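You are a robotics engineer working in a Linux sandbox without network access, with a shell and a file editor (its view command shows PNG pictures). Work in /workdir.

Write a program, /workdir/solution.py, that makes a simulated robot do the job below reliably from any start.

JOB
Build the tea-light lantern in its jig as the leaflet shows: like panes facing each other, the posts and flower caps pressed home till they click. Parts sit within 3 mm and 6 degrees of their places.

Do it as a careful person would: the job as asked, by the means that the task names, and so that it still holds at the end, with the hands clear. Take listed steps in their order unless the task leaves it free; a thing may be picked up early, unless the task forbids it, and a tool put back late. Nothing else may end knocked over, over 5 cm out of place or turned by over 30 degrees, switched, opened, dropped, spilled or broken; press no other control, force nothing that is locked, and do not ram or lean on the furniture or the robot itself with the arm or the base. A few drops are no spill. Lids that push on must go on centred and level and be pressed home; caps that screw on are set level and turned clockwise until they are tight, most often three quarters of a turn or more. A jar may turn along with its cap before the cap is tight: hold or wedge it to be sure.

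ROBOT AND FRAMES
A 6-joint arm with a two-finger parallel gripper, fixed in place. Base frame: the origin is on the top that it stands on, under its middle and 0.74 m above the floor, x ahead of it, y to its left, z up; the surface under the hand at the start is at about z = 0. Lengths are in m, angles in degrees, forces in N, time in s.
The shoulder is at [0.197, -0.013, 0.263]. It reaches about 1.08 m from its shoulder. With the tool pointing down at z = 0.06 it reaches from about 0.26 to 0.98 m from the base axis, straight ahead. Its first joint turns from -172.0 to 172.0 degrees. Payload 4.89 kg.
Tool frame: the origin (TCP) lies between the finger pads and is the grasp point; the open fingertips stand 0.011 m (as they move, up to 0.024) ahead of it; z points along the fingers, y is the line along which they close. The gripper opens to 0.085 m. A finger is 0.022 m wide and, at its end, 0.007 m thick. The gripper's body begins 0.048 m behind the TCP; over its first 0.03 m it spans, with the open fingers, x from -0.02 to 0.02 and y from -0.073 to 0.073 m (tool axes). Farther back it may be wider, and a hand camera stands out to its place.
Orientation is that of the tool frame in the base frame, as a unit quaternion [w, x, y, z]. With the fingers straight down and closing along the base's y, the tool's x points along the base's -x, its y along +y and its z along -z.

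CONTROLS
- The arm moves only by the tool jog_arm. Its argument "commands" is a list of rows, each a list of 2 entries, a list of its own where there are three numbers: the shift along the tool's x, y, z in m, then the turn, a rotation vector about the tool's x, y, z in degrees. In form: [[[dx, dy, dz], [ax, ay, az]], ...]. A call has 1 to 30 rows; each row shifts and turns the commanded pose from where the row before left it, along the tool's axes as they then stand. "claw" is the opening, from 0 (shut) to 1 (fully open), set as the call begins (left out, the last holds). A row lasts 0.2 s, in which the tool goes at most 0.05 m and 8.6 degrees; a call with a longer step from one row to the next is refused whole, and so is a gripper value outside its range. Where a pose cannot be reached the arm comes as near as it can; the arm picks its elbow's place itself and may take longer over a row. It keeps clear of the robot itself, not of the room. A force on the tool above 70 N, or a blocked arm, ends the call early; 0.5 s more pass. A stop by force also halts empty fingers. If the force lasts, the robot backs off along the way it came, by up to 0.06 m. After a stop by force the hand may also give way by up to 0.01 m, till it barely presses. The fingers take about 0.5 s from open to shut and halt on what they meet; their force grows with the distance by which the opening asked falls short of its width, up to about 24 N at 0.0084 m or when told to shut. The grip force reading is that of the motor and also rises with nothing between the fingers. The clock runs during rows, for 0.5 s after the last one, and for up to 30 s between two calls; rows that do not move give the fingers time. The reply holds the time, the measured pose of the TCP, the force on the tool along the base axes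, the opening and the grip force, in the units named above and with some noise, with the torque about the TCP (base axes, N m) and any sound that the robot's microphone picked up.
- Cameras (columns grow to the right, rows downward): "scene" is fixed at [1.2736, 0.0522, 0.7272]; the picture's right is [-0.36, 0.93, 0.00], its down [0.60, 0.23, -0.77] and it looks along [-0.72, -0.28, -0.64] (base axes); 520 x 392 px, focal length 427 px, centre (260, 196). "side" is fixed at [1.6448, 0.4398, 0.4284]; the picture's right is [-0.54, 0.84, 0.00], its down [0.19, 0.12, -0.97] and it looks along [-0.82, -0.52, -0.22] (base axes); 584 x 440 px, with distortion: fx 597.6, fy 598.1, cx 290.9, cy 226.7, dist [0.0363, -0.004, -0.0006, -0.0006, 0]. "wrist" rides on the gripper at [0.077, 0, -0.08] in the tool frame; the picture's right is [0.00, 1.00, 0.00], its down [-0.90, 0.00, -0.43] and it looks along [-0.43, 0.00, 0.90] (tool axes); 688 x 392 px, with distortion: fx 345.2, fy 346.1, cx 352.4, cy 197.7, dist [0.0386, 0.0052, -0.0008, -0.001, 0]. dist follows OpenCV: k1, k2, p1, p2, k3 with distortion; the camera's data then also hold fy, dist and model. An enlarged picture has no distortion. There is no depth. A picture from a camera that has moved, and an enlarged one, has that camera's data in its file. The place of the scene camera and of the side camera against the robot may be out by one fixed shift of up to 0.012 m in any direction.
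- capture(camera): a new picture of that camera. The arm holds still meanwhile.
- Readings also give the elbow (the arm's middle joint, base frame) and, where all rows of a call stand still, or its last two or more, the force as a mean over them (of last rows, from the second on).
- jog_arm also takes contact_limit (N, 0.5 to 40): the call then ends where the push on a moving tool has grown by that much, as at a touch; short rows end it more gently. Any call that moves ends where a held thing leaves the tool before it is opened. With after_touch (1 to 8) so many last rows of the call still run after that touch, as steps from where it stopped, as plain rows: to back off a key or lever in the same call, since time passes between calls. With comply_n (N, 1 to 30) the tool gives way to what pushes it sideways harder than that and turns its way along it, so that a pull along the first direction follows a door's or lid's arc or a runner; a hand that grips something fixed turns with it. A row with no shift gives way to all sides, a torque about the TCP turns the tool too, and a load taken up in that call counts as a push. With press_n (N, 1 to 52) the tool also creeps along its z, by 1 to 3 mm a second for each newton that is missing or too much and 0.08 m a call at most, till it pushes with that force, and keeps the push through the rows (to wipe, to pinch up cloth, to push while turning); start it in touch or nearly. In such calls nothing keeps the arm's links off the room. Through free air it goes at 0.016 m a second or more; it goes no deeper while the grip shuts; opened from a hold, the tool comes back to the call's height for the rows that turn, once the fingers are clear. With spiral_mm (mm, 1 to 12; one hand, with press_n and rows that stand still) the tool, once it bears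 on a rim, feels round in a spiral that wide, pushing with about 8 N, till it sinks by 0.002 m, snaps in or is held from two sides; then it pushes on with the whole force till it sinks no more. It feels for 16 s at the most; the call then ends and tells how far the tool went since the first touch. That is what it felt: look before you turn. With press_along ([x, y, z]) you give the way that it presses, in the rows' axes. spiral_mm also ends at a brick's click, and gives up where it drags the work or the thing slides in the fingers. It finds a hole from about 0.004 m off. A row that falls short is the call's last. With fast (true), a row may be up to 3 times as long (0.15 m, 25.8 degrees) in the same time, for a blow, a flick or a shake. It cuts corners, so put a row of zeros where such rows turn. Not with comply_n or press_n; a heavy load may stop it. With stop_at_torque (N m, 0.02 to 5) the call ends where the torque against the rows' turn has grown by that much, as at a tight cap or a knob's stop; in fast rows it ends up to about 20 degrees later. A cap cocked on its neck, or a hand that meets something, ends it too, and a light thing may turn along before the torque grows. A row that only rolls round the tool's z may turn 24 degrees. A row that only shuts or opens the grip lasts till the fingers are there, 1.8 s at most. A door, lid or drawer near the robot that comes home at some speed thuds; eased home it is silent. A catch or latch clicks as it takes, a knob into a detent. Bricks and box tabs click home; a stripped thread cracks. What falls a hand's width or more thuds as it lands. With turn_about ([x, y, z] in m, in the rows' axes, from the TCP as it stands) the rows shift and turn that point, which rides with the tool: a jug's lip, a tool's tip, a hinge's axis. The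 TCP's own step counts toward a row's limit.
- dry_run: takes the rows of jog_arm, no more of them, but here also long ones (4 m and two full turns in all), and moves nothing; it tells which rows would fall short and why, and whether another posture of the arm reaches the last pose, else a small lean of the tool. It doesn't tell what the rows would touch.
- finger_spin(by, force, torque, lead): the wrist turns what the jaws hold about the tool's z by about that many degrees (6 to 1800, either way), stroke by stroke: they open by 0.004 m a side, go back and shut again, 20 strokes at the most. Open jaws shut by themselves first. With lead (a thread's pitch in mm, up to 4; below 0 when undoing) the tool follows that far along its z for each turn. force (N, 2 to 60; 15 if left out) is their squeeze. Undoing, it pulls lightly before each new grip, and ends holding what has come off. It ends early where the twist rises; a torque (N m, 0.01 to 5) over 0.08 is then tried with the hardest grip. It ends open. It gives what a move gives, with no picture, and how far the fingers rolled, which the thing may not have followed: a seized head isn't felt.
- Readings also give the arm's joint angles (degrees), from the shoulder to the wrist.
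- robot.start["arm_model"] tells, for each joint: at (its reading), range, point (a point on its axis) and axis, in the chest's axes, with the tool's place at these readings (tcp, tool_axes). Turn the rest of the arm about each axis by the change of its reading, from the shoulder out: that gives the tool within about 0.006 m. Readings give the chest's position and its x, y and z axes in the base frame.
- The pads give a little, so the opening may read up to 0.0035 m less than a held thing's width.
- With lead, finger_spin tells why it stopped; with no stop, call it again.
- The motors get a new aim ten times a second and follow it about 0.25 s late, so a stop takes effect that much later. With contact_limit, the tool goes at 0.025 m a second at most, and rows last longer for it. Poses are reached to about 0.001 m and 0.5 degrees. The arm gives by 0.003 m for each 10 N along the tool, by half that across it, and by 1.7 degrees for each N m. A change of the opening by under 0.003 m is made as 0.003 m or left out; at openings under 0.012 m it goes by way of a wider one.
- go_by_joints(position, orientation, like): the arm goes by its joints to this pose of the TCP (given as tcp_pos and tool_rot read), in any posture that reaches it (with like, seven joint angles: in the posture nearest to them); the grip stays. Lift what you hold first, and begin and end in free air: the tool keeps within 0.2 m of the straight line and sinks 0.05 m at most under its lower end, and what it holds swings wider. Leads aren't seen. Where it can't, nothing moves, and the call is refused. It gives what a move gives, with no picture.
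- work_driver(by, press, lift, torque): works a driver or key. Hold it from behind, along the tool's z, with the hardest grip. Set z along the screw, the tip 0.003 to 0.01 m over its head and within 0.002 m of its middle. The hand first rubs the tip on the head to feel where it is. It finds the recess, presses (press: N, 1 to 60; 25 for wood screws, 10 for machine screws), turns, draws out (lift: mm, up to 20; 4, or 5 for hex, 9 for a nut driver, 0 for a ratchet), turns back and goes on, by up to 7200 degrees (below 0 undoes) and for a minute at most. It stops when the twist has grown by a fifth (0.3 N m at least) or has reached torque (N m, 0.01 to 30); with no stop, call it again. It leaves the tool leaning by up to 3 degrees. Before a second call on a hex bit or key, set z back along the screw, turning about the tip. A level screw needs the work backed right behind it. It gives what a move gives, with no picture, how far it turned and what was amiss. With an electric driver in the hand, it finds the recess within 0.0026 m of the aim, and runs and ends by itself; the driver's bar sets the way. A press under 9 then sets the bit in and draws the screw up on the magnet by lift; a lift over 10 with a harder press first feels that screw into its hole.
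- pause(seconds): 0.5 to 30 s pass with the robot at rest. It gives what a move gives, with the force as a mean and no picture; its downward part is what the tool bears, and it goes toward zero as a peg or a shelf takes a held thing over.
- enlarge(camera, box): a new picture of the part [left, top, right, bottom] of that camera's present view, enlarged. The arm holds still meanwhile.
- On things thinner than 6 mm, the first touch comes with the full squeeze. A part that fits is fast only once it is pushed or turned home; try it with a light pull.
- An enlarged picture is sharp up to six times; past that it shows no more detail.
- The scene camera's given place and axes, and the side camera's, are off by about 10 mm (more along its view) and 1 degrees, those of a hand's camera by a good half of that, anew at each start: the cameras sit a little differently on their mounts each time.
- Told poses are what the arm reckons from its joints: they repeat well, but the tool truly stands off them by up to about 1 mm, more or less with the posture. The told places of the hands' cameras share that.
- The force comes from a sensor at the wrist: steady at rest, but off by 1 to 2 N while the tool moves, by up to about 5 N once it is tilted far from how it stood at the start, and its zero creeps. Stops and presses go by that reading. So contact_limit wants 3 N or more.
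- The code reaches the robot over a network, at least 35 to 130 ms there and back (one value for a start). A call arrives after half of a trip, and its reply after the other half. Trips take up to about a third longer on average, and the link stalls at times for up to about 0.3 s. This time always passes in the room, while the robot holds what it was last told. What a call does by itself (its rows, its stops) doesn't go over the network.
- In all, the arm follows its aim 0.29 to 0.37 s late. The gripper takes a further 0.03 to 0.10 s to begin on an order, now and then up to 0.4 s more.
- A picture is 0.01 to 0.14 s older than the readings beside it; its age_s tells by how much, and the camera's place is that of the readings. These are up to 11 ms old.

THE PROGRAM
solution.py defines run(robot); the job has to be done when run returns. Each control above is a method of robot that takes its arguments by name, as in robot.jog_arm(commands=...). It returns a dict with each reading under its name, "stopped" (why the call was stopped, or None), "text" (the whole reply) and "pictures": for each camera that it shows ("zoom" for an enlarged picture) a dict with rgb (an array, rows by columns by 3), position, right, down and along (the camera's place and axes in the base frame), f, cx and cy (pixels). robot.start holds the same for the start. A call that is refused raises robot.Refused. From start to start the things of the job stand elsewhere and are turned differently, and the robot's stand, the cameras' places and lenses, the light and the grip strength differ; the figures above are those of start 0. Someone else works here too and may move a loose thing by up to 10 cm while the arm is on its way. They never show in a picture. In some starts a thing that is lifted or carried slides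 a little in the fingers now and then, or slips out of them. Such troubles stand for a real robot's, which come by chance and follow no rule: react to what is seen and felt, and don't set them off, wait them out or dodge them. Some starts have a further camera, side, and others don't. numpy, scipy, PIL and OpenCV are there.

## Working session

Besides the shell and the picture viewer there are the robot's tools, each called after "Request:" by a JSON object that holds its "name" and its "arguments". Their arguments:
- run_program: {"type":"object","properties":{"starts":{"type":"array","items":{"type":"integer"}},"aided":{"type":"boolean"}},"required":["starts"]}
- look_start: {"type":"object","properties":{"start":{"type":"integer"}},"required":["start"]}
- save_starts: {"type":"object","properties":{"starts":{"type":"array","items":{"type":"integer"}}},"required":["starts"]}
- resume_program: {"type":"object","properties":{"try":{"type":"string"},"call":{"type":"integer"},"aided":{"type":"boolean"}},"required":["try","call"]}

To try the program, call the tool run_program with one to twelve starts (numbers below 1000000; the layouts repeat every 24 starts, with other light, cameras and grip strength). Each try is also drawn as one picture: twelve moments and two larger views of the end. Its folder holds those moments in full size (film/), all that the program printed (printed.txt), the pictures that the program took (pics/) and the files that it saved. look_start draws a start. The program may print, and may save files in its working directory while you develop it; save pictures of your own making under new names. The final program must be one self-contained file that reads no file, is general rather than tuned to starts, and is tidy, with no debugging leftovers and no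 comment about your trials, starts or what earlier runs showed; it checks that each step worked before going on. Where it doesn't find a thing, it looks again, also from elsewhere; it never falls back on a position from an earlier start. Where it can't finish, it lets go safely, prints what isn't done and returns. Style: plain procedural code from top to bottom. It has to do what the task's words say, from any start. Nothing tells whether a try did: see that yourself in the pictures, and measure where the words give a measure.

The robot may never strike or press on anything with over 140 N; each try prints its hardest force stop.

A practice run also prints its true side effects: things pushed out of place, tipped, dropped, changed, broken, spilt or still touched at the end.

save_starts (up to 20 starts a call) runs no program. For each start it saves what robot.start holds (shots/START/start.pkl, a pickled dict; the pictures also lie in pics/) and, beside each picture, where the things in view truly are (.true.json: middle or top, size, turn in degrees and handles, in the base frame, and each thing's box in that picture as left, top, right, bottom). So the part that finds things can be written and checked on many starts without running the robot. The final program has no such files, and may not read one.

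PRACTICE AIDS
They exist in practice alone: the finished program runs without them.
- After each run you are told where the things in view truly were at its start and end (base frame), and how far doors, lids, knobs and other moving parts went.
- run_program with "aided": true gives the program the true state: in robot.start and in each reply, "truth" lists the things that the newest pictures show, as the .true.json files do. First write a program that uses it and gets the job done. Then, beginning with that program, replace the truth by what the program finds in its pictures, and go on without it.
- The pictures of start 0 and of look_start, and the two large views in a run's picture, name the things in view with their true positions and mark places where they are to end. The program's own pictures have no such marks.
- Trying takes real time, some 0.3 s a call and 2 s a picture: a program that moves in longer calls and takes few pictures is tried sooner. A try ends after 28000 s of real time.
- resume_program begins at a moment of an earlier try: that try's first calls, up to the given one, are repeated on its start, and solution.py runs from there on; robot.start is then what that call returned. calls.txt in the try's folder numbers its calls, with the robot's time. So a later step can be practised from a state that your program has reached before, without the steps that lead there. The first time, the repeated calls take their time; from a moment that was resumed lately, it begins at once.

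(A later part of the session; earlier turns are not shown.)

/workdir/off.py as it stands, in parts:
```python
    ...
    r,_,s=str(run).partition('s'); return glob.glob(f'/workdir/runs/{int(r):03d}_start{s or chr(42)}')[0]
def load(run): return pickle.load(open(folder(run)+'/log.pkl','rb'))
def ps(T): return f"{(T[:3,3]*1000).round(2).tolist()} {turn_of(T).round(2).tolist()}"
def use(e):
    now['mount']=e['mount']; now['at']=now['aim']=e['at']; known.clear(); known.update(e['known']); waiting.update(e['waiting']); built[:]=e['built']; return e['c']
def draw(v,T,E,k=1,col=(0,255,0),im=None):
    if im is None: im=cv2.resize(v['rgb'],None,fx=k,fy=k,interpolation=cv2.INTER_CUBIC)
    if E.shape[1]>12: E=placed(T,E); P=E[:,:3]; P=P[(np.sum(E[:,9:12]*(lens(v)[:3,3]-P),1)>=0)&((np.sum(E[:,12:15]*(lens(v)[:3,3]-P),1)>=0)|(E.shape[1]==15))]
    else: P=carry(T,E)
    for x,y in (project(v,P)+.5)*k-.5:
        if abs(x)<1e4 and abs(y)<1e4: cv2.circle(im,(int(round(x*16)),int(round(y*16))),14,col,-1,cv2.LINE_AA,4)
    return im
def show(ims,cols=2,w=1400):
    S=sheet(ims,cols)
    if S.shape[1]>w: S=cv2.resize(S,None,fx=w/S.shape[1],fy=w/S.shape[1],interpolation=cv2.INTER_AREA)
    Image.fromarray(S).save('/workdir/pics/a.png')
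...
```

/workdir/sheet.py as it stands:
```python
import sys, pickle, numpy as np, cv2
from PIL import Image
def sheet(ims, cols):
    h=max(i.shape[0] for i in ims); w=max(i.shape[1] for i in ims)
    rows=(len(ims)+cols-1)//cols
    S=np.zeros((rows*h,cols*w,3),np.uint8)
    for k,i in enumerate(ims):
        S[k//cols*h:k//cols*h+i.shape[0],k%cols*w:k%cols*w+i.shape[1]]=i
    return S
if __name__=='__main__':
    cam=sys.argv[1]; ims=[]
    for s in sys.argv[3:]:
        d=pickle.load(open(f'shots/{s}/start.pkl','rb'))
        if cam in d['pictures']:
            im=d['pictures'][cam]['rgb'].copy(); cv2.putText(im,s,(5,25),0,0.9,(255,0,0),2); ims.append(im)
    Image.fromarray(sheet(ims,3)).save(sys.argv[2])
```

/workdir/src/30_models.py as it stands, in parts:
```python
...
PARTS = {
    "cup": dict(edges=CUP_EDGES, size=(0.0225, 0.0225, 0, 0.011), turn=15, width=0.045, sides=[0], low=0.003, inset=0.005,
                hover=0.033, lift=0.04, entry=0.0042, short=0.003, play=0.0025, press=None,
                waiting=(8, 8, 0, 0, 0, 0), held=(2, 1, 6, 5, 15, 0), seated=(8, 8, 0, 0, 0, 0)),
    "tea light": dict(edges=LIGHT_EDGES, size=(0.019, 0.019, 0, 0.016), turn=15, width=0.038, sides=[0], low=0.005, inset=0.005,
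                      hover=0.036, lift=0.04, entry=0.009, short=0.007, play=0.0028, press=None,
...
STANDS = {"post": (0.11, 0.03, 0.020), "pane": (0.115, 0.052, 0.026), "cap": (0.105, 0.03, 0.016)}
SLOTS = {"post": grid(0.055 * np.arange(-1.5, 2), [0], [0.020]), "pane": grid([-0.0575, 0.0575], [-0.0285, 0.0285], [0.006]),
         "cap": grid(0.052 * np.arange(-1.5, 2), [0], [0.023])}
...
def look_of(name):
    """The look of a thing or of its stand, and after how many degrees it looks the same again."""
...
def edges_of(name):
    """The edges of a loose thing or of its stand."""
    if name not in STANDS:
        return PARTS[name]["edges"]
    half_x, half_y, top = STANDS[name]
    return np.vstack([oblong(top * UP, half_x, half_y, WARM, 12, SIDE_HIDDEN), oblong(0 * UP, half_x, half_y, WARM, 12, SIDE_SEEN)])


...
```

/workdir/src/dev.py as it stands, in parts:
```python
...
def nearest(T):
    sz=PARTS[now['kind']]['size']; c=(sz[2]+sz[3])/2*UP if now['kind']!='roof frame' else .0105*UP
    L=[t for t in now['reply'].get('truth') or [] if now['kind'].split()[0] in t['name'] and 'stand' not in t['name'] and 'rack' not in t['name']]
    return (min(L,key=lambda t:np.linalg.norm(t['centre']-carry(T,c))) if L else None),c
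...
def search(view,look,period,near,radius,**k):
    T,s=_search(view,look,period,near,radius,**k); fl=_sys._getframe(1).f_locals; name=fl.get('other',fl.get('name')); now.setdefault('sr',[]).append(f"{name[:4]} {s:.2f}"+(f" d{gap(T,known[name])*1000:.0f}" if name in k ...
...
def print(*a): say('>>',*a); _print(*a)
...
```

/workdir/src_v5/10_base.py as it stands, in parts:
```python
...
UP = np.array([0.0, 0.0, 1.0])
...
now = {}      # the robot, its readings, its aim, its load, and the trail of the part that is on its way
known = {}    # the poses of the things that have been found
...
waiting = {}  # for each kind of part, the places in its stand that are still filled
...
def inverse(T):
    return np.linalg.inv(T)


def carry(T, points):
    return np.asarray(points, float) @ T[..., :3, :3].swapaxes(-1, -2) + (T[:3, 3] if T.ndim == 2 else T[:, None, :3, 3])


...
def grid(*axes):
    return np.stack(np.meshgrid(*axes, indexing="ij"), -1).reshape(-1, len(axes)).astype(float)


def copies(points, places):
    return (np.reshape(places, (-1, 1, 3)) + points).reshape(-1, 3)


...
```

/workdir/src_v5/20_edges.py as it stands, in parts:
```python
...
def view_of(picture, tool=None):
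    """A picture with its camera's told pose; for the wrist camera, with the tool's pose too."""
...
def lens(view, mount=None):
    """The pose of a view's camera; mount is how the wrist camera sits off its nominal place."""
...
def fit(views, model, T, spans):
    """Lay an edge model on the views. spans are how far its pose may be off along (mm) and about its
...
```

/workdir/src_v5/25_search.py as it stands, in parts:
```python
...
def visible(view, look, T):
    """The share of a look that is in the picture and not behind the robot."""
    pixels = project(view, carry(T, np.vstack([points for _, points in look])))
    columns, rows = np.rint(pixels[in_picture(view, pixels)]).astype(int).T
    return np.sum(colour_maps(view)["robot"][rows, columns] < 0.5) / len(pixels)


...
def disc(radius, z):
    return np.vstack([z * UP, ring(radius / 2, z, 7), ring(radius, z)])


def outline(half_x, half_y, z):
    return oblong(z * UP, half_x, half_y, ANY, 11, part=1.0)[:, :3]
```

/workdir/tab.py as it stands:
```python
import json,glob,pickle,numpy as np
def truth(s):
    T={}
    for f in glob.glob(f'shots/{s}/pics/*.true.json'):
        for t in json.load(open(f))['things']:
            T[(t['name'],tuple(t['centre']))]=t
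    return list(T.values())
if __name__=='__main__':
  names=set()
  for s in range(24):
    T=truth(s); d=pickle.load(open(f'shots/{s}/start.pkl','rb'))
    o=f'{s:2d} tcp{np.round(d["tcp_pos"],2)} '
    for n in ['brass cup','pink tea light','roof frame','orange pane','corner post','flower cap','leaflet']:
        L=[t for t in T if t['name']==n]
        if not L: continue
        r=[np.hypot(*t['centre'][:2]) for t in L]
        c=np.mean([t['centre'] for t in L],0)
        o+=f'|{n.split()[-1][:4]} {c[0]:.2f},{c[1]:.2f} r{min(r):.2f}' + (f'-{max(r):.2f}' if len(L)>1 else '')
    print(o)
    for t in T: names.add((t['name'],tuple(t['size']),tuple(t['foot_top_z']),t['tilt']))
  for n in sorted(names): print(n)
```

```bash
cd /workdir && cat > t42.py <<'EOF'
from off import *
import os
# all look_at views: for each thing search over the whole view, score, share, right or wrong
R=[]
def truth_of(name,tr,e):
    key={'post':'post','pane':'pane','cap':'cap','cup':'cup','tea light':'tea','roof frame':'roof'}[name]
    return [t for t in tr or [] if key in t['name'] or (name=='cap' and 'strip' in t['name'])]
for d in sorted(glob.glob('runs/03[678]_start*')):
    L=pickle.load(open(d+'/log.pkl','rb'))
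    for i,e in enumerate(L):
        if not e['tag'].startswith('look_at') or 'foot' not in e['known']: continue
        v=use(e); v.pop('maps',None); cam=lens(v); tgt=cam[:3,3]-cam[:3,2]*cam[2,3]/cam[2,2]
        for name in PARTS:
            if not len(waiting[name]): continue
            look,period=look_of(name); T,s=search(v,look,period,tgt,.5)
            if s<.5 or visible(v,look,T)<.75: continue
            F,sh,_=fit([v],edges_of(name),T,(10,10,0,0,0,6*bool(period)))
            P=carry(F,waiting[name]); tr=truth_of(name,e['truth'],e)
            err=max(min([np.hypot(*(np.array(t['centre'])-p)[:2]) for t in tr]+[9]) for p in P)
            R.append((d[5:8]+'s'+d[14:]+f':{i}',name,len(waiting[name]),s,sh,err,visible(v,look,T),np.abs(carry(inverse(known['foot']),F[:3,3])[:2]).max(),i))
    del L
pickle.dump(R,open('det.pkl','wb'))
EOF
time python3 t42.py; python3 - <<'EOF'
import pickle,numpy as np
R=pickle.load(open('/workdir/det.pkl','rb'))
for name in ('cup','tea light','post','pane','roof frame','cap'):
    r=[x for x in R if x[1]==name and x[8]>0]; ok=np.array([x[3:5] for x in r if x[5]<.02 and x[3]>.6]); 
    print(name,len(ok),'score',np.percentile(ok[:,0],[0,5,50]).round(2),'share',np.percentile(ok[:,1],[0,2,5,50]).round(2),'min from jig',min(x[7] for x in r if x[5]<.02).round(3))
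    for x in r:
        if x[5]>=.02 and x[3]>.55: print('    wrong',x[0],x[2],np.round(x[3:8],2))
EOF
```

```text
cup 90 score [0.63 0.84 0.96] share [0.3  0.44 0.52 0.73] min from jig 0.114
    wrong 036s67:8 1 [0.58 0.31 0.72 1.   0.46]
    wrong 036s71:8 1 [0.56 0.26 0.72 1.   0.49]
    wrong 037s77:11 1 [0.56 0.21 0.15 1.   0.33]
    wrong 037s81:8 1 [0.58 0.34 0.68 1.   0.49]
    wrong 037s82:8 1 [0.57 0.21 0.73 1.   0.48]
tea light 103 score [0.68 0.85 0.94] share [0.6  0.63 0.65 1.  ] min from jig 0.116
post 139 score [0.61 0.67 0.81] share [0.58 0.62 0.62 0.79] min from jig 0.162
    wrong 036s61:8 4 [0.57 0.53 0.26 0.96 0.06]
    wrong 036s61:9 4 [0.6  0.17 0.21 1.   0.  ]
    wrong 036s61:11 4 [0.61 0.19 0.21 1.   0.  ]
    wrong 036s62:9 4 [0.6  0.48 0.35 0.98 0.06]
    wrong 036s62:13 4 [0.6  0.5  0.35 0.99 0.06]
    wrong 036s63:8 4 [0.64 0.51 0.38 0.9  0.06]
    wrong 036s63:9 4 [0.62 0.12 0.3  1.   0.  ]
    wrong 036s63:12 4 [0.61 0.38 0.25 1.   0.31]
    wrong 036s63:13 4 [0.57 0.44 0.36 0.99 0.06]
    wrong 036s63:18 4 [0.61 0.5  0.34 0.99 0.06]
    wrong 036s64:8 4 [0.68 0.54 0.23 0.99 0.28]
    wrong 036s65:8 4 [0.65 0.5  0.12 1.   0.22]
    wrong 036s65:9 4 [0.61 0.48 0.28 1.   0.06]
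    wrong 036s65:11 4 [0.61 0.56 0.25 1.   0.06]
    wrong 036s65:13 4 [0.65 0.1  0.14 0.92 0.21]
    wrong 036s67:8 4 [0.66 0.5  0.16 1.   0.29]
    wrong 036s67:11 4 [0.62 0.48 0.32 1.   0.06]
    wrong 036s67:17 4 [0.61 0.48 0.32 1.   0.06]
    wrong 036s68:8 4 [0.63 0.57 0.2  0.93 0.22]
    wrong 036s68:10 4 [0.63 0.15 0.2  1.   0.22]
    wrong 036s68:11 4 [0.57 0.48 0.28 0.94 0.06]
    wrong 036s68:13 4 [0.63 0.48 0.21 1.   0.06]
    wrong 036s68:18 4 [0.66 0.52 0.28 0.98 0.06]
    wrong 036s69:8 4 [0.66 0.33 0.29 1.   0.22]
    wrong 036s69:9 4 [0.66 0.56 0.31 1.   0.06]
    wrong 036s69:12 4 [0.59 0.5  0.23 1.   0.07]
    wrong 036s69:13 4 [0.66 0.56 0.31 1.   0.06]
    wrong 036s69:18 4 [0.6  0.59 0.34 0.86 0.06]
    wrong 036s70:9 4 [0.61 0.5  0.31 0.96 0.07]
    wrong 036s70:11 4 [0.56 0.48 0.23 0.96 0.06]
    wrong 036s70:12 4 [0.64 0.53 0.23 0.94 0.29]
    wrong 036s70:17 4 [0.61 0.5  0.31 0.96 0.07]
    wrong 036s71:8 4 [0.62 0.19 0.21 0.98 0.27]
    wrong 036s71:12 4 [0.61 0.5  0.23 0.99 0.06]
    wrong 036s71:17 4 [0.6  0.46 0.32 1.   0.06]
    wrong 036s72:8 4 [0.67 0.5  0.3  0.97 0.25]
    wrong 036s72:11 4 [0.6  0.67 0.14 0.93 0.07]
    wrong 036s72:12 4 [0.67 0.5  0.3  0.98 0.25]
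    wrong 037s61:8 4 [0.57 0.51 0.26 0.95 0.06]
    wrong 037s61:9 4 [0.6  0.19 0.21 0.99 0.  ]
    wrong 037s61:11 4 [0.61 0.17 0.21 0.99 0.  ]
    wrong 037s65:8 4 [0.65 0.5  0.12 1.   0.22]
    wrong 037s65:9 4 [0.61 0.48 0.28 1.   0.06]
    wrong 037s65:11 4 [0.61 0.54 0.25 1.   0.06]
    wrong 037s65:13 4 [0.65 0.12 0.15 0.93 0.22]
    wrong 037s65:15 4 [0.65 0.13 0.14 0.92 0.23]
    wrong 037s73:9 4 [0.58 0.51 0.23 0.95 0.07]
    wrong 037s73:11 4 [0.62 0.48 0.26 1.   0.06]
    wrong 037s73:12 4 [0.59 0.5  0.23 0.94 0.06]
    wrong 037s74:8 4 [0.64 0.42 0.26 1.   0.21]
    wrong 037s74:9 4 [0.68 0.48 0.25 0.99 0.06]
    wrong 037s74:12 4 [0.67 0.48 0.25 0.99 0.06]
    wrong 037s74:14 4 [0.66 0.48 0.25 1.   0.06]
    wrong 037s74:19 4 [0.66 0.54 0.25 1.   0.06]
    wrong 037s75:8 4 [0.58 0.56 0.27 0.99 0.29]
    wrong 037s76:8 4 [0.56 0.12 0.31 0.92 0.26]
    wrong 037s76:9 4 [0.61 0.5  0.2  1.   0.06]
    wrong 037s76:11 4 [0.64 0.   0.12 1.   0.21]
    wrong 037s76:14 4 [0.61 0.1  0.31 0.99 0.27]
    wrong 037s76:16 4 [0.59 0.67 0.2  0.81 0.06]
    wrong 037s77:10 4 [0.67 0.52 0.21 0.94 0.27]
    wrong 037s77:12 4 [0.57 0.17 0.29 0.94 0.01]
    wrong 037s78:8 4 [0.6  0.62 0.3  0.92 0.23]
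    wrong 037s78:10 4 [0.61 0.42 0.3  0.94 0.23]
    wrong 037s78:11 4 [0.58 0.5  0.36 1.   0.06]
    wrong 037s78:15 4 [0.62 0.67 0.33 0.81 0.06]
    wrong 037s79:8 4 [0.65 0.4  0.27 0.94 0.29]
    wrong 037s79:10 4 [0.6  0.48 0.31 0.99 0.06]
    wrong 037s79:12 4 [0.62 0.48 0.25 0.99 0.07]
    wrong 037s80:8 4 [0.65 0.6  0.28 0.96 0.26]
    wrong 037s80:10 4 [0.59 0.48 0.26 1.   0.06]
    wrong 037s80:16 4 [0.6  0.48 0.29 0.99 0.06]
    wrong 037s81:8 4 [0.69 0.54 0.29 0.97 0.31]
    wrong 037s81:9 4 [0.6  0.64 0.25 0.88 0.06]
    wrong 037s81:11 4 [0.61 0.23 0.28 0.99 0.  ]
    wrong 037s81:12 4 [0.6  0.5  0.37 0.98 0.06]
    wrong 037s82:8 4 [0.64 0.56 0.32 1.   0.07]
    wrong 037s82:11 4 [0.59 0.5  0.35 1.   0.06]
    wrong 038s83:5 4 [0.63 0.5  0.2  0.99 0.22]
    wrong 038s83:8 4 [0.63 0.5  0.26 0.99 0.06]
    wrong 038s83:16 4 [0.56 0.48 0.23 0.97 0.06]
    wrong 038s84:14 4 [0.58 0.48 0.29 1.   0.06]
    wrong 038s84:15 4 [0.58 0.48 0.29 1.   0.06]
    wrong 038s85:8 4 [0.63 0.4  0.18 0.92 0.23]
    wrong 038s85:9 4 [0.63 0.5  0.21 1.   0.06]
    wrong 038s85:11 4 [0.66 0.38 0.18 1.   0.23]
    wrong 038s85:12 4 [0.67 0.46 0.27 0.99 0.06]
    wrong 038s85:14 4 [0.64 0.5  0.21 1.   0.06]
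    wrong 038s86:9 4 [0.59 0.5  0.35 1.   0.06]
    wrong 038s86:14 4 [0.59 0.5  0.35 1.   0.06]
pane 196 score [0.6  0.68 0.86] share [0.37 0.44 0.53 0.75] min from jig 0.21
    wrong 036s71:9 4 [0.57 0.15 0.1  0.89 0.34]
    wrong 036s72:9 4 [0.6  0.08 0.83 1.   0.55]
    wrong 036s72:17 4 [0.6  0.12 0.84 1.   0.55]
    wrong 036s72:22 4 [0.63 0.17 0.06 0.95 0.19]
    wrong 036s72:28 4 [0.62 0.15 0.06 0.96 0.19]
    wrong 036s72:34 4 [0.62 0.17 0.06 0.95 0.19]
    wrong 036s72:40 4 [0.59 0.16 0.06 0.9  0.19]
    wrong 037s73:17 4 [0.59 0.   1.2  0.84 0.99]
    wrong 037s76:11 4 [0.67 0.17 0.05 1.   0.19]
    wrong 037s82:29 4 [0.68 0.27 0.04 0.9  0.24]
    wrong 037s82:35 4 [0.68 0.23 0.05 0.88 0.24]
    wrong 038s85:13 4 [0.63 0.15 0.84 0.93 0.57]
roof frame 91 score [0.61 0.62 0.84] share [0.5  0.52 0.59 0.9 ] min from jig 0.164
cap 153 score [0.63 0.71 0.83] share [0.31 0.38 0.43 0.5 ] min from jig 0.29
    wrong 036s65:18 4 [0.55 0.15 0.54 0.99 0.15]
    wrong 036s66:15 4 [0.55 0.12 0.06 0.97 0.4 ]
    wrong 036s67:46 4 [0.55 0.17 0.74 1.   0.28]
    wrong 036s67:51 4 [0.57 0.17 0.74 1.   0.28]
    wrong 036s71:10 4 [0.56 0.1  0.68 1.   0.26]
    wrong 036s72:46 4 [0.55 0.12 0.7  0.99 0.23]
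    wrong 036s72:51 4 [0.57 0.1  0.7  1.   0.24]
    wrong 036s72:56 4 [0.55 0.38 0.69 1.   0.23]
    wrong 037s65:20 4 [0.55 0.15 0.54 0.99 0.15]
    wrong 037s74:24 4 [0.57 0.31 0.58 1.   0.2 ]
    wrong 037s74:30 4 [0.57 0.26 0.58 0.87 0.26]
    wrong 037s74:36 4 [0.57 0.31 0.57 1.   0.2 ]
    wrong 037s74:53 4 [0.57 0.12 0.61 1.   0.19]
    wrong 037s77:8 4 [0.6  0.33 0.05 1.   0.33]
    wrong 037s79:51 4 [0.56 0.15 0.73 0.99 0.27]
    wrong 037s80:45 4 [0.56 0.15 0.74 1.   0.25]
    wrong 037s80:50 4 [0.57 0.12 0.74 1.   0.25]
    wrong 037s80:55 4 [0.57 0.12 0.74 1.   0.25]
real	4m19.763s
user	4m5.719s
sys	0m12.779s
```

```bash
cd /workdir && ls shots | wc -l; ls runs/038_start83/pics | head -5; cat runs/038_start83/pics/*scene*.json | head -c 600; ls shots/0/pics; head -c 700 shots/0/pics/000_scene.true.json; grep -n "def " lay.py t1[0-9].py | head
```

```text
24
000_scene.json
000_scene.png
000_side.json
000_side.png
000_wrist.json
{"position": [1.309, 0.1232, 1.1343], "right": [-0.3808, 0.9246, 0.0], "down": [0.7307, 0.301, -0.6127], "along": [-0.5666, -0.2333, -0.7903], "f": 538.5, "cx": 260.0, "cy": 196.0, "age_s": 0.082}{"position": [1.309, 0.1232, 1.1343], "right": [-0.3808, 0.9246, 0.0], "down": [0.7307, 0.301, -0.6127], "along": [-0.5666, -0.2333, -0.7903], "f": 538.5, "cx": 260.0, "cy": 196.0, "age_s": 0.085}000_scene.json
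000_scene.png
000_scene.true.json
000_side.json
000_side.png
000_side.true.json
000_wrist.json
000_wrist.png
000_wrist.true.json
{"time_s": 0.0, "things": [{"name": "brass cup", "centre": [0.489, -0.433, 0.006], "size": [0.045, 0.045, 0.011], "yaw": 7.0, "tilt": 0, "foot_top_z": [0.0, 0.011], "box": [191, 185, 208, 198]}, {"name": "pink tea light", "centre": [0.929, -0.476, 0.008], "size": [0.038, 0.038, 0.016], "yaw": -53.0, "tilt": 0, "foot_top_z": [0.0, 0.016], "box": [64, 305, 87, 326]}, {"name": "orange pane", "centre": [0.347, -0.329, 0.054], "size": [0.085, 0.003, 0.096], "yaw": -162.0, "tilt": 2, "foot_top_z": [0.006, 0.102], "box": [252, 134, 257, 174]}, {"name": "blue pane", "centre": [0.238, -0.364, 0.054], "size": [0.085, 0.003, 0.096], "yaw": -162.0, "tilt": 2, "foot_top_z": [0.006, 0.102], "box": [255, 1lay.py:3:def layout(s):
t11.py:4:def parts(e):
t11.py:7:def truth_near(e,part,T):
t11.py:11:def entries(pat,tag):
t11.py:16:def match(v,m,T,sp): return fit([v],m,T,sp)[:2]
t11.py:17:def stats(S):
t16.py:12:def dense(T):
t18.py:5:def easiest(c):
t19.py:3:def wire(v,im,c,h,k):
```

```bash
cd /workdir && cat > t43.py <<'EOF'
from off import *
import json,os
def layout_truth(s):
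    th=json.load(open(f'shots/{s%24}/pics/000_scene.true.json'))['things']
    return th
if not os.path.exists('views.pkl'):
    V=[]
    for d in sorted(glob.glob('runs/03[3678]_start*')):
        s=int(d[14:]); L=pickle.load(open(d+'/log.pkl','rb')); th=layout_truth(s)
        cen={k:np.mean([t['centre'] for t in th if t['name'].endswith(k)],0) for k in('post','pane','cap') if sum(t['name'].endswith(k) for t in th)==4}
        js=sorted(glob.glob(d+'/pics/*_scene.json'))[1]; v=json.load(open(js)); v['rgb']=np.array(Image.open(js[:-4]+'png').convert('RGB'))
        foot=[e for e in L if e['tag'].startswith('approach')][0]['known']['foot']
        V.append(dict(n=d[5:8]+f's{s}:scene',c=view_of(v),mount=np.eye(4),true=cen,waiting={k:SLOTS[k] for k in SLOTS},foot=foot,scene=True))
        for i,e in enumerate(L):
            if e['tag'].startswith('look_at') and i>0:
                e['c'].pop('maps',None); tr={}
                for k in SLOTS:
                    if k in e['known'] and len(e['waiting'][k]):
                        later=[x['known'][k] for x in L[i+1:i+2] if k in x['known']] or [e['known'][k]]
                        P=carry(later[0],e['waiting'][k]); T=[t['centre'] for t in e['truth'] or [] if t['name'].endswith(k)]
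                        if T and max(min(np.hypot(*(np.array(t)-p)[:2]) for t in T) for p in P)<.012: tr[k]=later[0]
                V.append(dict(n=d[5:8]+f's{s}:{i}',c=e['c'],mount=e['mount'],true=tr,waiting=e['waiting'],foot=foot,scene=False,all=[t for t in e['truth'] or []],tag=e['tag']))
    pickle.dump(V,open('views.pkl','wb'))
V=pickle.load(open('views.pkl','rb'))
if __name__=='__main__': print(len(V),sum(v['scene'] for v in V))
EOF
time python3 t43.py; ls -la views.pkl
```

```text
773 40
-rw-r--r-- 1 agent agent 620119424 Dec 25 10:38 views.pkl
real	0m4.520s
user	0m1.517s
sys	0m2.520s
```

```bash
cd /workdir && cat > t44.py <<'EOF'
from t43 import *
import off,t43
G=search.__globals__
_lk=likeness; MASK=[]
def lk(view,look,poses):
    s=_lk(view,look,poses)
    for c,r in MASK: s=s*(np.linalg.norm(poses[:,:2,3]-c[:2],axis=1)>r)
    return s
G['likeness']=lk
def old(name): return look_of(name)[0]
def parts(name):
    return {"post": ("post dark", grid([-0.005, 0.005], [-0.005, 0.005], [0.035, 0.065, 0.09])),
            "pane": ("orange blue", grid([-0.038, 0.038], [0], [0.03, 0.05, 0.07, 0.09])),
            "cap": ("white red pink", disc(0.009, 0.006))}[name]
def halves(P): return [P[P[:,1]>=0],P[P[:,1]<0]]
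def split(name,thru=None):
    hx,hy,top=STANDS[name]; c,p=parts(name); thru=thru if thru is not None else ' orange blue'*(name=='pane')
    return ([("wood "+c,np.vstack([top*UP,outline(hx-.012,hy-.012,top)])),(c,copies(p,waiting[name]))]
       +[("wood"+thru,P) for P in halves(outline(hx-.004,hy-.004,top))]+[("table"+thru,P) for P in halves(outline(hx+.01,hy+.01,top/2))])
def own(name):
    hx,hy,top=STANDS[name]; c,p=parts(name); thru=' orange blue'*(name=='pane')
    return [("wood "+c,np.vstack([top*UP,outline(hx-.012,hy-.012,top)])),(c,copies(p,waiting[name])),("wood"+thru,outline(hx-.004,hy-.004,top)),("table"+thru,outline(hx+.01,hy+.01,top/2))]
def each(name):
    hx,hy,top=STANDS[name]; c,p=parts(name); thru=' orange blue'*(name=='pane')
    return ([("wood "+c,np.vstack([top*UP,outline(hx-.012,hy-.012,top)]))]+[(c,copies(p,waiting[name]))]*2
       +[("wood"+thru,P) for P in halves(outline(hx-.004,hy-.004,top))]+[("table"+thru,P) for P in halves(outline(hx+.01,hy+.01,top/2))])
def ev(names,variants,every=4):
    R={}; cen={}
    for j,e in enumerate(V):
        if e['scene']: cen=e['true']
        if not e['scene'] and j%every: continue
        v=dict(e['c']); now['mount']=e['mount']; waiting.update(e['waiting']); cam=lens(v); tgt=e['foot'][:3,3] if e['scene'] else cam[:3,3]-cam[:3,2]*cam[2,3]/cam[2,2]
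        for name in names:
            if not len(waiting[name]): continue
            for vn,f in variants.items():
                look=f(name); r=R.setdefault((name,vn,e['scene']),([],[])); MASK[:]=[]
                if name in e['true']:
                    c=e['true'][name]; c=c if c.ndim==1 else c[:3,3]
                    T,s=search(v,look,360,c,.05 if e['scene'] else .012)
                    if e['scene'] or visible(v,look,e['true'][name])>.9: r[0].append((s,e['n']))
                    MASK.append((T[:3,3] if s>.3 else c,.09))
                if name in cen: MASK.append((cen[name],.1))
                MASK.extend((np.array(t['centre']),.06) for t in e.get('all',[]) if t['name'].endswith(name) and t['centre'][2]<.07)
                T,s=search(v,look,360,tgt,.64 if e['scene'] else .5)
                r[1].append((s*(e['scene'] or visible(v,look,T)>.75),e['n']))
    for k,(t,f) in sorted(R.items()):
        t.sort(); f.sort(reverse=True); print(k,len(t),'true',np.percentile([x[0] for x in t],[0,5,20,50]).round(2),t[0][1],t[1][1],'false',np.percentile([x[0] for x in f],[100,95,50]).round(2),f[0][1])
if __name__=='__main__': ev(sys.argv[1:],dict(old=old,own=own,split=split,each=each))
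EOF
(python3 t44.py post > o1.txt &  python3 t44.py cap pane > o2.txt; wait); cat o1.txt o2.txt
```

```text
('post', 'each', False) 44 true [0.   0.64 0.76 0.79] 036s62:8 037s75:18 false [0.67 0.64 0.  ] 036s69:35
('post', 'each', True) 40 true [0.   0.58 0.65 0.7 ] 033s41:scene 037s74:scene false [0.65 0.62 0.  ] 038s83:scene
('post', 'old', False) 44 true [0.66 0.68 0.8  0.82] 036s62:8 037s75:18 false [0.75 0.69 0.6 ] 037s61:39
('post', 'old', True) 40 true [0.66 0.71 0.74 0.77] 033s41:scene 037s74:scene false [0.7  0.7  0.65] 038s83:scene
('post', 'own', False) 44 true [0.62 0.66 0.78 0.8 ] 036s62:8 037s75:18 false [0.68 0.66 0.55] 036s72:34
('post', 'own', True) 40 true [0.62 0.67 0.7  0.74] 033s41:scene 037s74:scene false [0.69 0.64 0.6 ] 038s83:scene
('post', 'split', False) 44 true [0.57 0.63 0.76 0.79] 036s62:8 037s75:18 false [0.64 0.61 0.53] 036s69:35
('post', 'split', True) 40 true [0.56 0.58 0.64 0.69] 037s74:scene 033s41:scene false [0.64 0.61 0.58] 036s68:scene
('cap', 'each', False) 48 true [0.71 0.75 0.77 0.82] 033s39:13 036s70:76 false [0.6 0.  0. ] 033s43:84
('cap', 'each', True) 40 true [0.   0.   0.   0.77] 033s38:scene 033s41:scene false [0. 0. 0.] 038s86:scene
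('cap', 'old', False) 46 true [0.77 0.78 0.8  0.83] 036s70:76 036s61:96 false [0.63 0.55 0.44] 033s43:84
('cap', 'old', True) 40 true [0.   0.43 0.63 0.79] 036s62:scene 037s75:scene false [0.61 0.56 0.5 ] 033s45:scene
('cap', 'own', False) 46 true [0.75 0.76 0.78 0.82] 036s70:76 036s61:96 false [0.63 0.49 0.4 ] 033s43:84
('cap', 'own', True) 40 true [0.   0.41 0.6  0.77] 036s62:scene 037s75:scene false [0.58 0.52 0.46] 033s42:scene
('cap', 'split', False) 46 true [0.76 0.77 0.79 0.84] 037s77:8 036s67:66 false [0.56 0.   0.  ] 033s43:84
('cap', 'split', True) 40 true [0.   0.   0.61 0.81] 036s62:scene 036s66:scene false [0. 0. 0.] 038s86:scene
('pane', 'each', False) 61 true [0.   0.74 0.79 0.87] 033s38:50 037s78:8 false [0.62 0.   0.  ] 037s61:60
('pane', 'each', True) 40 true [0.   0.68 0.71 0.8 ] 037s76:scene 036s67:scene false [0.82 0.79 0.64] 036s66:scene
('pane', 'old', False) 62 true [0.   0.73 0.78 0.86] 033s38:50 037s78:8 false [0.62 0.57 0.41] 037s61:60
('pane', 'old', True) 40 true [0.45 0.69 0.71 0.79] 037s76:scene 036s67:scene false [0.83 0.8  0.65] 036s66:scene
('pane', 'own', False) 62 true [0.   0.73 0.78 0.86] 033s38:50 037s78:8 false [0.62 0.57 0.41] 037s61:60
('pane', 'own', True) 40 true [0.45 0.69 0.71 0.79] 037s76:scene 036s67:scene false [0.83 0.8  0.65] 036s66:scene
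('pane', 'split', False) 62 true [0.   0.75 0.79 0.87] 033s38:50 037s78:8 false [0.62 0.58 0.  ] 036s71:8
('pane', 'split', True) 40 true [0.   0.69 0.72 0.79] 037s76:scene 036s67:scene false [0.85 0.82 0.67] 036s66:scene
```

```bash
cd /workdir && sed -i 's/                T,s=search(v,look,360,tgt,.64 if e\[.scene.\] else .5)/                MASK.append((e["foot"][:3,3],.11)); T,s=search(v,look,360,tgt,.64 if e["scene"] else .5)/; s/r\[1\].append((s\*(e\[.scene.\] or visible(v,look,T)>.75),e\[.n.\]))/r[1].append((s*(e["scene"] or visible(v,look,T)>.75),e["n"]+" "+min(cen,key=lambda k:np.linalg.norm(cen[k]-T[:3,3]))))/; s/,f\[0\]\[1\])/,[(round(float(a),2),b) for a,b in f[:5]])/' t44.py && cat > t45.py <<'EOF'
from t44 import *
def nopane(name):
    hx,hy,top=STANDS[name]; L=own(name)
    return L+[("not orange blue",outline(hx+.01,hy+.01,top/2))]
def onlypost(name):
    L=own(name); L[1]=("post",L[1][1]); return L
def between(name):
    hx,hy,top=STANDS[name]; L=own(name)
    return L+[("wood table",copies(grid([-.0275,.0275],[-.005,.005],[.015,.045]),waiting[name]))]
def splitbetween(name):
    hx,hy,top=STANDS[name]; L=split(name)
    return L+[("wood table",copies(grid([-.0275,.0275],[-.005,.005],[.015,.045]),waiting[name]))]
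ev(['post'],{k:globals()[k] for k in sys.argv[1:]},3)
EOF
(python3 t45.py own split old > o1.txt &  python3 t45.py onlypost between splitbetween > o2.txt; wait); cat o1.txt o2.txt
```

```text
('post', 'old', False) 69 true [0.67 0.71 0.78 0.82] 037s77:28 037s77:9 false [0.74 0.68 0.53] [(0.74, '036s61:39 pane'), (0.71, '033s38:50 pane'), (0.71, '033s44:32 pane'), (0.7, '036s62:41 pane'), (0.7, '036s68:35 pane')]
('post', 'old', True) 40 true [0.66 0.71 0.74 0.77] 033s41:scene 037s74:scene false [0.7  0.68 0.63] [(0.7, '033s46:scene pane'), (0.69, '033s35:scene post'), (0.68, '036s72:scene pane'), (0.68, '037s80:scene pane'), (0.68, '033s41:scene pane')]
('post', 'own', False) 69 true [0.65 0.68 0.76 0.8 ] 038s86:8 037s77:28 false [0.66 0.61 0.49] [(0.66, '033s41:56 pane'), (0.64, '036s69:8 pane'), (0.63, '033s46:15 pane'), (0.62, '037s79:40 post'), (0.62, '033s45:8 pane')]
('post', 'own', True) 40 true [0.62 0.67 0.7  0.74] 033s41:scene 037s74:scene false [0.66 0.62 0.55] [(0.66, '033s35:scene post'), (0.63, '037s76:scene pane'), (0.62, '036s66:scene post'), (0.6, '037s73:scene pane'), (0.6, '036s64:scene post')]
('post', 'split', False) 69 true [0.57 0.65 0.73 0.78] 037s77:28 038s86:8 false [0.6  0.57 0.  ] [(0.6, '036s69:8 pane'), (0.6, '033s45:8 pane'), (0.6, '033s46:15 pane'), (0.59, '038s84:9 cap'), (0.58, '033s41:56 pane')]
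('post', 'split', True) 40 true [0.56 0.58 0.64 0.69] 037s74:scene 033s41:scene false [0.64 0.61 0.  ] [(0.64, '036s68:scene cap'), (0.61, '033s39:scene cap'), (0.61, '033s35:scene post'), (0.6, '037s76:scene pane'), (0.6, '037s73:scene pane')]
('post', 'between', False) 69 true [0.59 0.66 0.74 0.77] 033s40:9 038s86:8 false [0.63 0.58 0.5 ] [(0.63, '036s62:41 pane'), (0.62, '036s61:39 pane'), (0.62, '033s38:50 post'), (0.62, '033s41:56 pane'), (0.6, '036s69:8 pane')]
('post', 'between', True) 40 true [0.52 0.54 0.6  0.63] 033s41:scene 036s65:scene false [0.63 0.59 0.54] [(0.63, '037s73:scene pane'), (0.59, '033s35:scene post'), (0.59, '036s66:scene post'), (0.58, '036s62:scene pane'), (0.58, '037s76:scene pane')]
('post', 'onlypost', False) 69 true [0.58 0.61 0.72 0.76] 037s77:28 038s86:8 false [0.58 0.53 0.42] [(0.58, '037s79:40 post'), (0.57, '036s61:39 pane'), (0.56, '036s62:41 pane'), (0.56, '037s76:44 post'), (0.55, '037s65:43 post')]
('post', 'onlypost', True) 40 true [0.57 0.62 0.67 0.7 ] 033s41:scene 037s74:scene false [0.57 0.55 0.51] [(0.57, '037s73:scene pane'), (0.56, '036s66:scene post'), (0.55, '033s40:scene post'), (0.55, '036s64:scene post'), (0.54, '033s46:scene pane')]
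('post', 'splitbetween', False) 69 true [0.   0.63 0.73 0.76] 037s77:28 038s86:8 false [0.62 0.   0.  ] [(0.62, '038s84:9 cap'), (0.59, '033s38:50 post'), (0.0, '038s86:8 post'), (0.0, '038s86:14 post'), (0.0, '038s86:11 post')]
('post', 'splitbetween', True) 40 true [0.   0.   0.   0.62] 033s37:scene 033s41:scene false [0.64 0.6  0.  ] [(0.64, '037s73:scene pane'), (0.62, '033s39:scene cap'), (0.6, '036s72:scene cap'), (0.6, '036s62:scene pane'), (0.0, '038s86:scene post')]
```

```bash
cd /workdir && cat > t46.py <<'EOF'
from t44 import *
ims=[]
for e in V:
    if e['scene']:
        v=dict(e['c']); waiting.update(e['waiting']); o=[]
        MASK[:]=[]; F,sf=search(v,*look_of('foot'),(.45,0),.9); off=F[:3,3]-e['foot'][:3,3]
        for name in ('post','pane','cap'):
            look=own(name); MASK[:]=[]; T,s=search(v,look,360,F[:3,3],.64); MASK[:]=[(T[:3,3],.09)]; T2,s2=search(v,look,360,F[:3,3],.64)
            d=np.linalg.norm((T[:3,3]-off-e['true'][name])[:2]); o.append(f"{name} {s:.2f} d{d*1000:3.0f} 2nd {s2:.2f}")
            if name=='pane' and s2>.78 and len(ims)<4: ims.append(draw(v,T2,np.vstack([p for _,p in look]),2))
        print(e['n'],f"{np.linalg.norm(off)*1000:3.0f}",' | '.join(o))
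show(ims,2)
EOF
python3 t46.py
```

```text
033s35:scene  33 post 0.71 d 12 2nd 0.67 | pane 0.77 d 60 2nd 0.71 | cap 0.69 d 12 2nd 0.43
033s36:scene  18 post 0.73 d  2 2nd 0.63 | pane 0.88 d  6 2nd 0.64 | cap 0.73 d  5 2nd 0.46
033s37:scene  40 post 0.66 d  9 2nd 0.57 | pane 0.82 d 69 2nd 0.76 | cap 0.67 d  6 2nd 0.41
033s38:scene  29 post 0.75 d  8 2nd 0.61 | pane 0.86 d 12 2nd 0.66 | cap 0.52 d 20 2nd 0.48
033s39:scene  26 post 0.80 d  9 2nd 0.60 | pane 0.89 d  9 2nd 0.73 | cap 0.81 d  2 2nd 0.47
033s40:scene  12 post 0.81 d 15 2nd 0.59 | pane 0.80 d 59 2nd 0.73 | cap 0.75 d  6 2nd 0.46
033s41:scene  19 post 0.63 d 10 2nd 0.57 | pane 0.79 d  5 2nd 0.66 | cap 0.57 d 11 2nd 0.41
033s42:scene  23 post 0.76 d  6 2nd 0.63 | pane 0.92 d 19 2nd 0.66 | cap 0.58 d562 2nd 0.58
033s43:scene   9 post 0.74 d  8 2nd 0.60 | pane 0.70 d 82 2nd 0.76 | cap 0.77 d  2 2nd 0.47
033s44:scene  25 post 0.69 d  5 2nd 0.61 | pane 0.70 d  7 2nd 0.59 | cap 0.83 d  7 2nd 0.45
033s45:scene  43 post 0.70 d 10 2nd 0.56 | pane 0.84 d 12 2nd 0.78 | cap 0.76 d 12 2nd 0.44
033s46:scene  14 post 0.75 d  2 2nd 0.60 | pane 0.79 d  6 2nd 0.65 | cap 0.78 d  7 2nd 0.47
036s61:scene  21 post 0.73 d 12 2nd 0.61 | pane 0.81 d 21 2nd 0.79 | cap 0.78 d  3 2nd 0.43
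036s62:scene  12 post 0.79 d  5 2nd 0.59 | pane 0.88 d  5 2nd 0.69 | cap 0.44 d819 2nd 0.42
036s63:scene  19 post 0.77 d  6 2nd 0.59 | pane 0.72 d 10 2nd 0.58 | cap 0.80 d  8 2nd 0.46
036s64:scene  51 post 0.81 d 14 2nd 0.59 | pane 0.82 d  9 2nd 0.80 | cap 0.75 d 13 2nd 0.46
036s65:scene  52 post 0.67 d  6 2nd 0.63 | pane 0.76 d 92 2nd 0.73 | cap 0.79 d 18 2nd 0.48
036s66:scene  46 post 0.74 d 32 2nd 0.61 | pane 0.87 d 22 2nd 0.83 | cap 0.44 d687 2nd 0.43
036s67:scene   3 post 0.76 d 12 2nd 0.61 | pane 0.64 d 34 2nd 0.62 | cap 0.77 d 10 2nd 0.47
036s68:scene  12 post 0.70 d  8 2nd 0.62 | pane 0.71 d 53 2nd 0.60 | cap 0.83 d 10 2nd 0.49
036s69:scene  26 post 0.77 d  1 2nd 0.60 | pane 0.70 d 73 2nd 0.70 | cap 0.79 d 12 2nd 0.46
036s70:scene   8 post 0.73 d  9 2nd 0.59 | pane 0.84 d 12 2nd 0.76 | cap 0.80 d  5 2nd 0.45
036s71:scene  13 post 0.80 d 13 2nd 0.60 | pane 0.86 d 16 2nd 0.84 | cap 0.79 d  3 2nd 0.46
036s72:scene  12 post 0.69 d  8 2nd 0.61 | pane 0.76 d  7 2nd 0.63 | cap 0.81 d  5 2nd 0.55
037s61:scene  21 post 0.73 d 11 2nd 0.61 | pane 0.81 d 21 2nd 0.79 | cap 0.78 d  3 2nd 0.43
037s65:scene  52 post 0.67 d  6 2nd 0.63 | pane 0.76 d 92 2nd 0.73 | cap 0.79 d 18 2nd 0.48
037s73:scene  15 post 0.71 d  7 2nd 0.62 | pane 0.71 d  9 2nd 0.59 | cap 0.81 d 11 2nd 0.48
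037s74:scene  31 post 0.62 d  9 2nd 0.58 | pane 0.70 d  9 2nd 0.56 | cap 0.73 d  3 2nd 0.45
037s75:scene  25 post 0.74 d  8 2nd 0.63 | pane 0.72 d  7 2nd 0.57 | cap 0.41 d354 2nd 0.41
037s76:scene  17 post 0.73 d  5 2nd 0.63 | pane 0.51 d542 2nd 0.46 | cap 0.82 d  6 2nd 0.48
037s77:scene  12 post 0.75 d  5 2nd 0.59 | pane 0.89 d  5 2nd 0.61 | cap 0.65 d  4 2nd 0.46
037s78:scene  18 post 0.78 d  6 2nd 0.62 | pane 0.87 d 12 2nd 0.69 | cap 0.61 d 10 2nd 0.44
037s79:scene  12 post 0.71 d  8 2nd 0.59 | pane 0.70 d 18 2nd 0.56 | cap 0.79 d  7 2nd 0.46
037s80:scene   7 post 0.73 d  7 2nd 0.61 | pane 0.76 d  3 2nd 0.69 | cap 0.81 d 10 2nd 0.47
037s81:scene   6 post 0.75 d  8 2nd 0.60 | pane 0.74 d 15 2nd 0.68 | cap 0.76 d  4 2nd 0.46
037s82:scene  32 post 0.84 d  3 2nd 0.59 | pane 0.90 d  6 2nd 0.63 | cap 0.78 d  1 2nd 0.46
038s83:scene  34 post 0.69 d203 2nd 0.67 | pane 0.77 d  3 2nd 0.63 | cap 0.81 d 16 2nd 0.46
038s84:scene  31 post 0.76 d  8 2nd 0.57 | pane 0.93 d  6 2nd 0.65 | cap 0.52 d590 2nd 0.47
038s85:scene  29 post 0.81 d  2 2nd 0.62 | pane 0.83 d  1 2nd 0.64 | cap 0.82 d 13 2nd 0.49
038s86:scene   2 post 0.80 d  2 2nd 0.58 | pane 0.90 d  9 2nd 0.69 | cap 0.56 d  6 2nd 0.52
```

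View /workdir/pics/a.png

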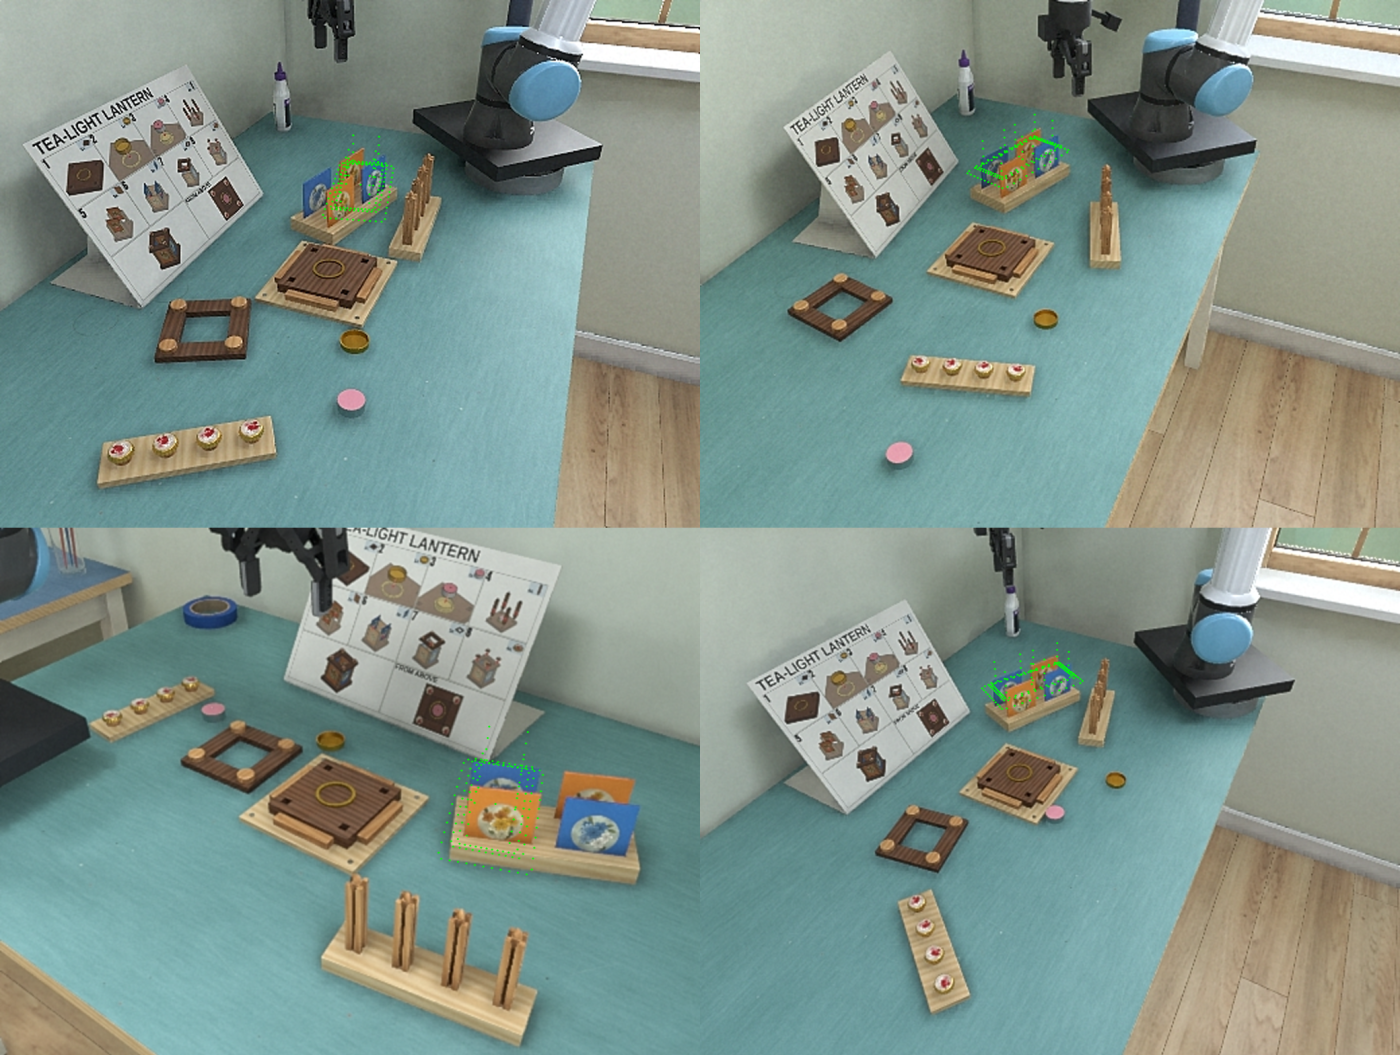

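```bash
cd /workdir && python3 off.py 3 38s84:22 23 24 25 26 27 38s85:34 35 36 38s86:19 20 21
```

```text
(no output)
```

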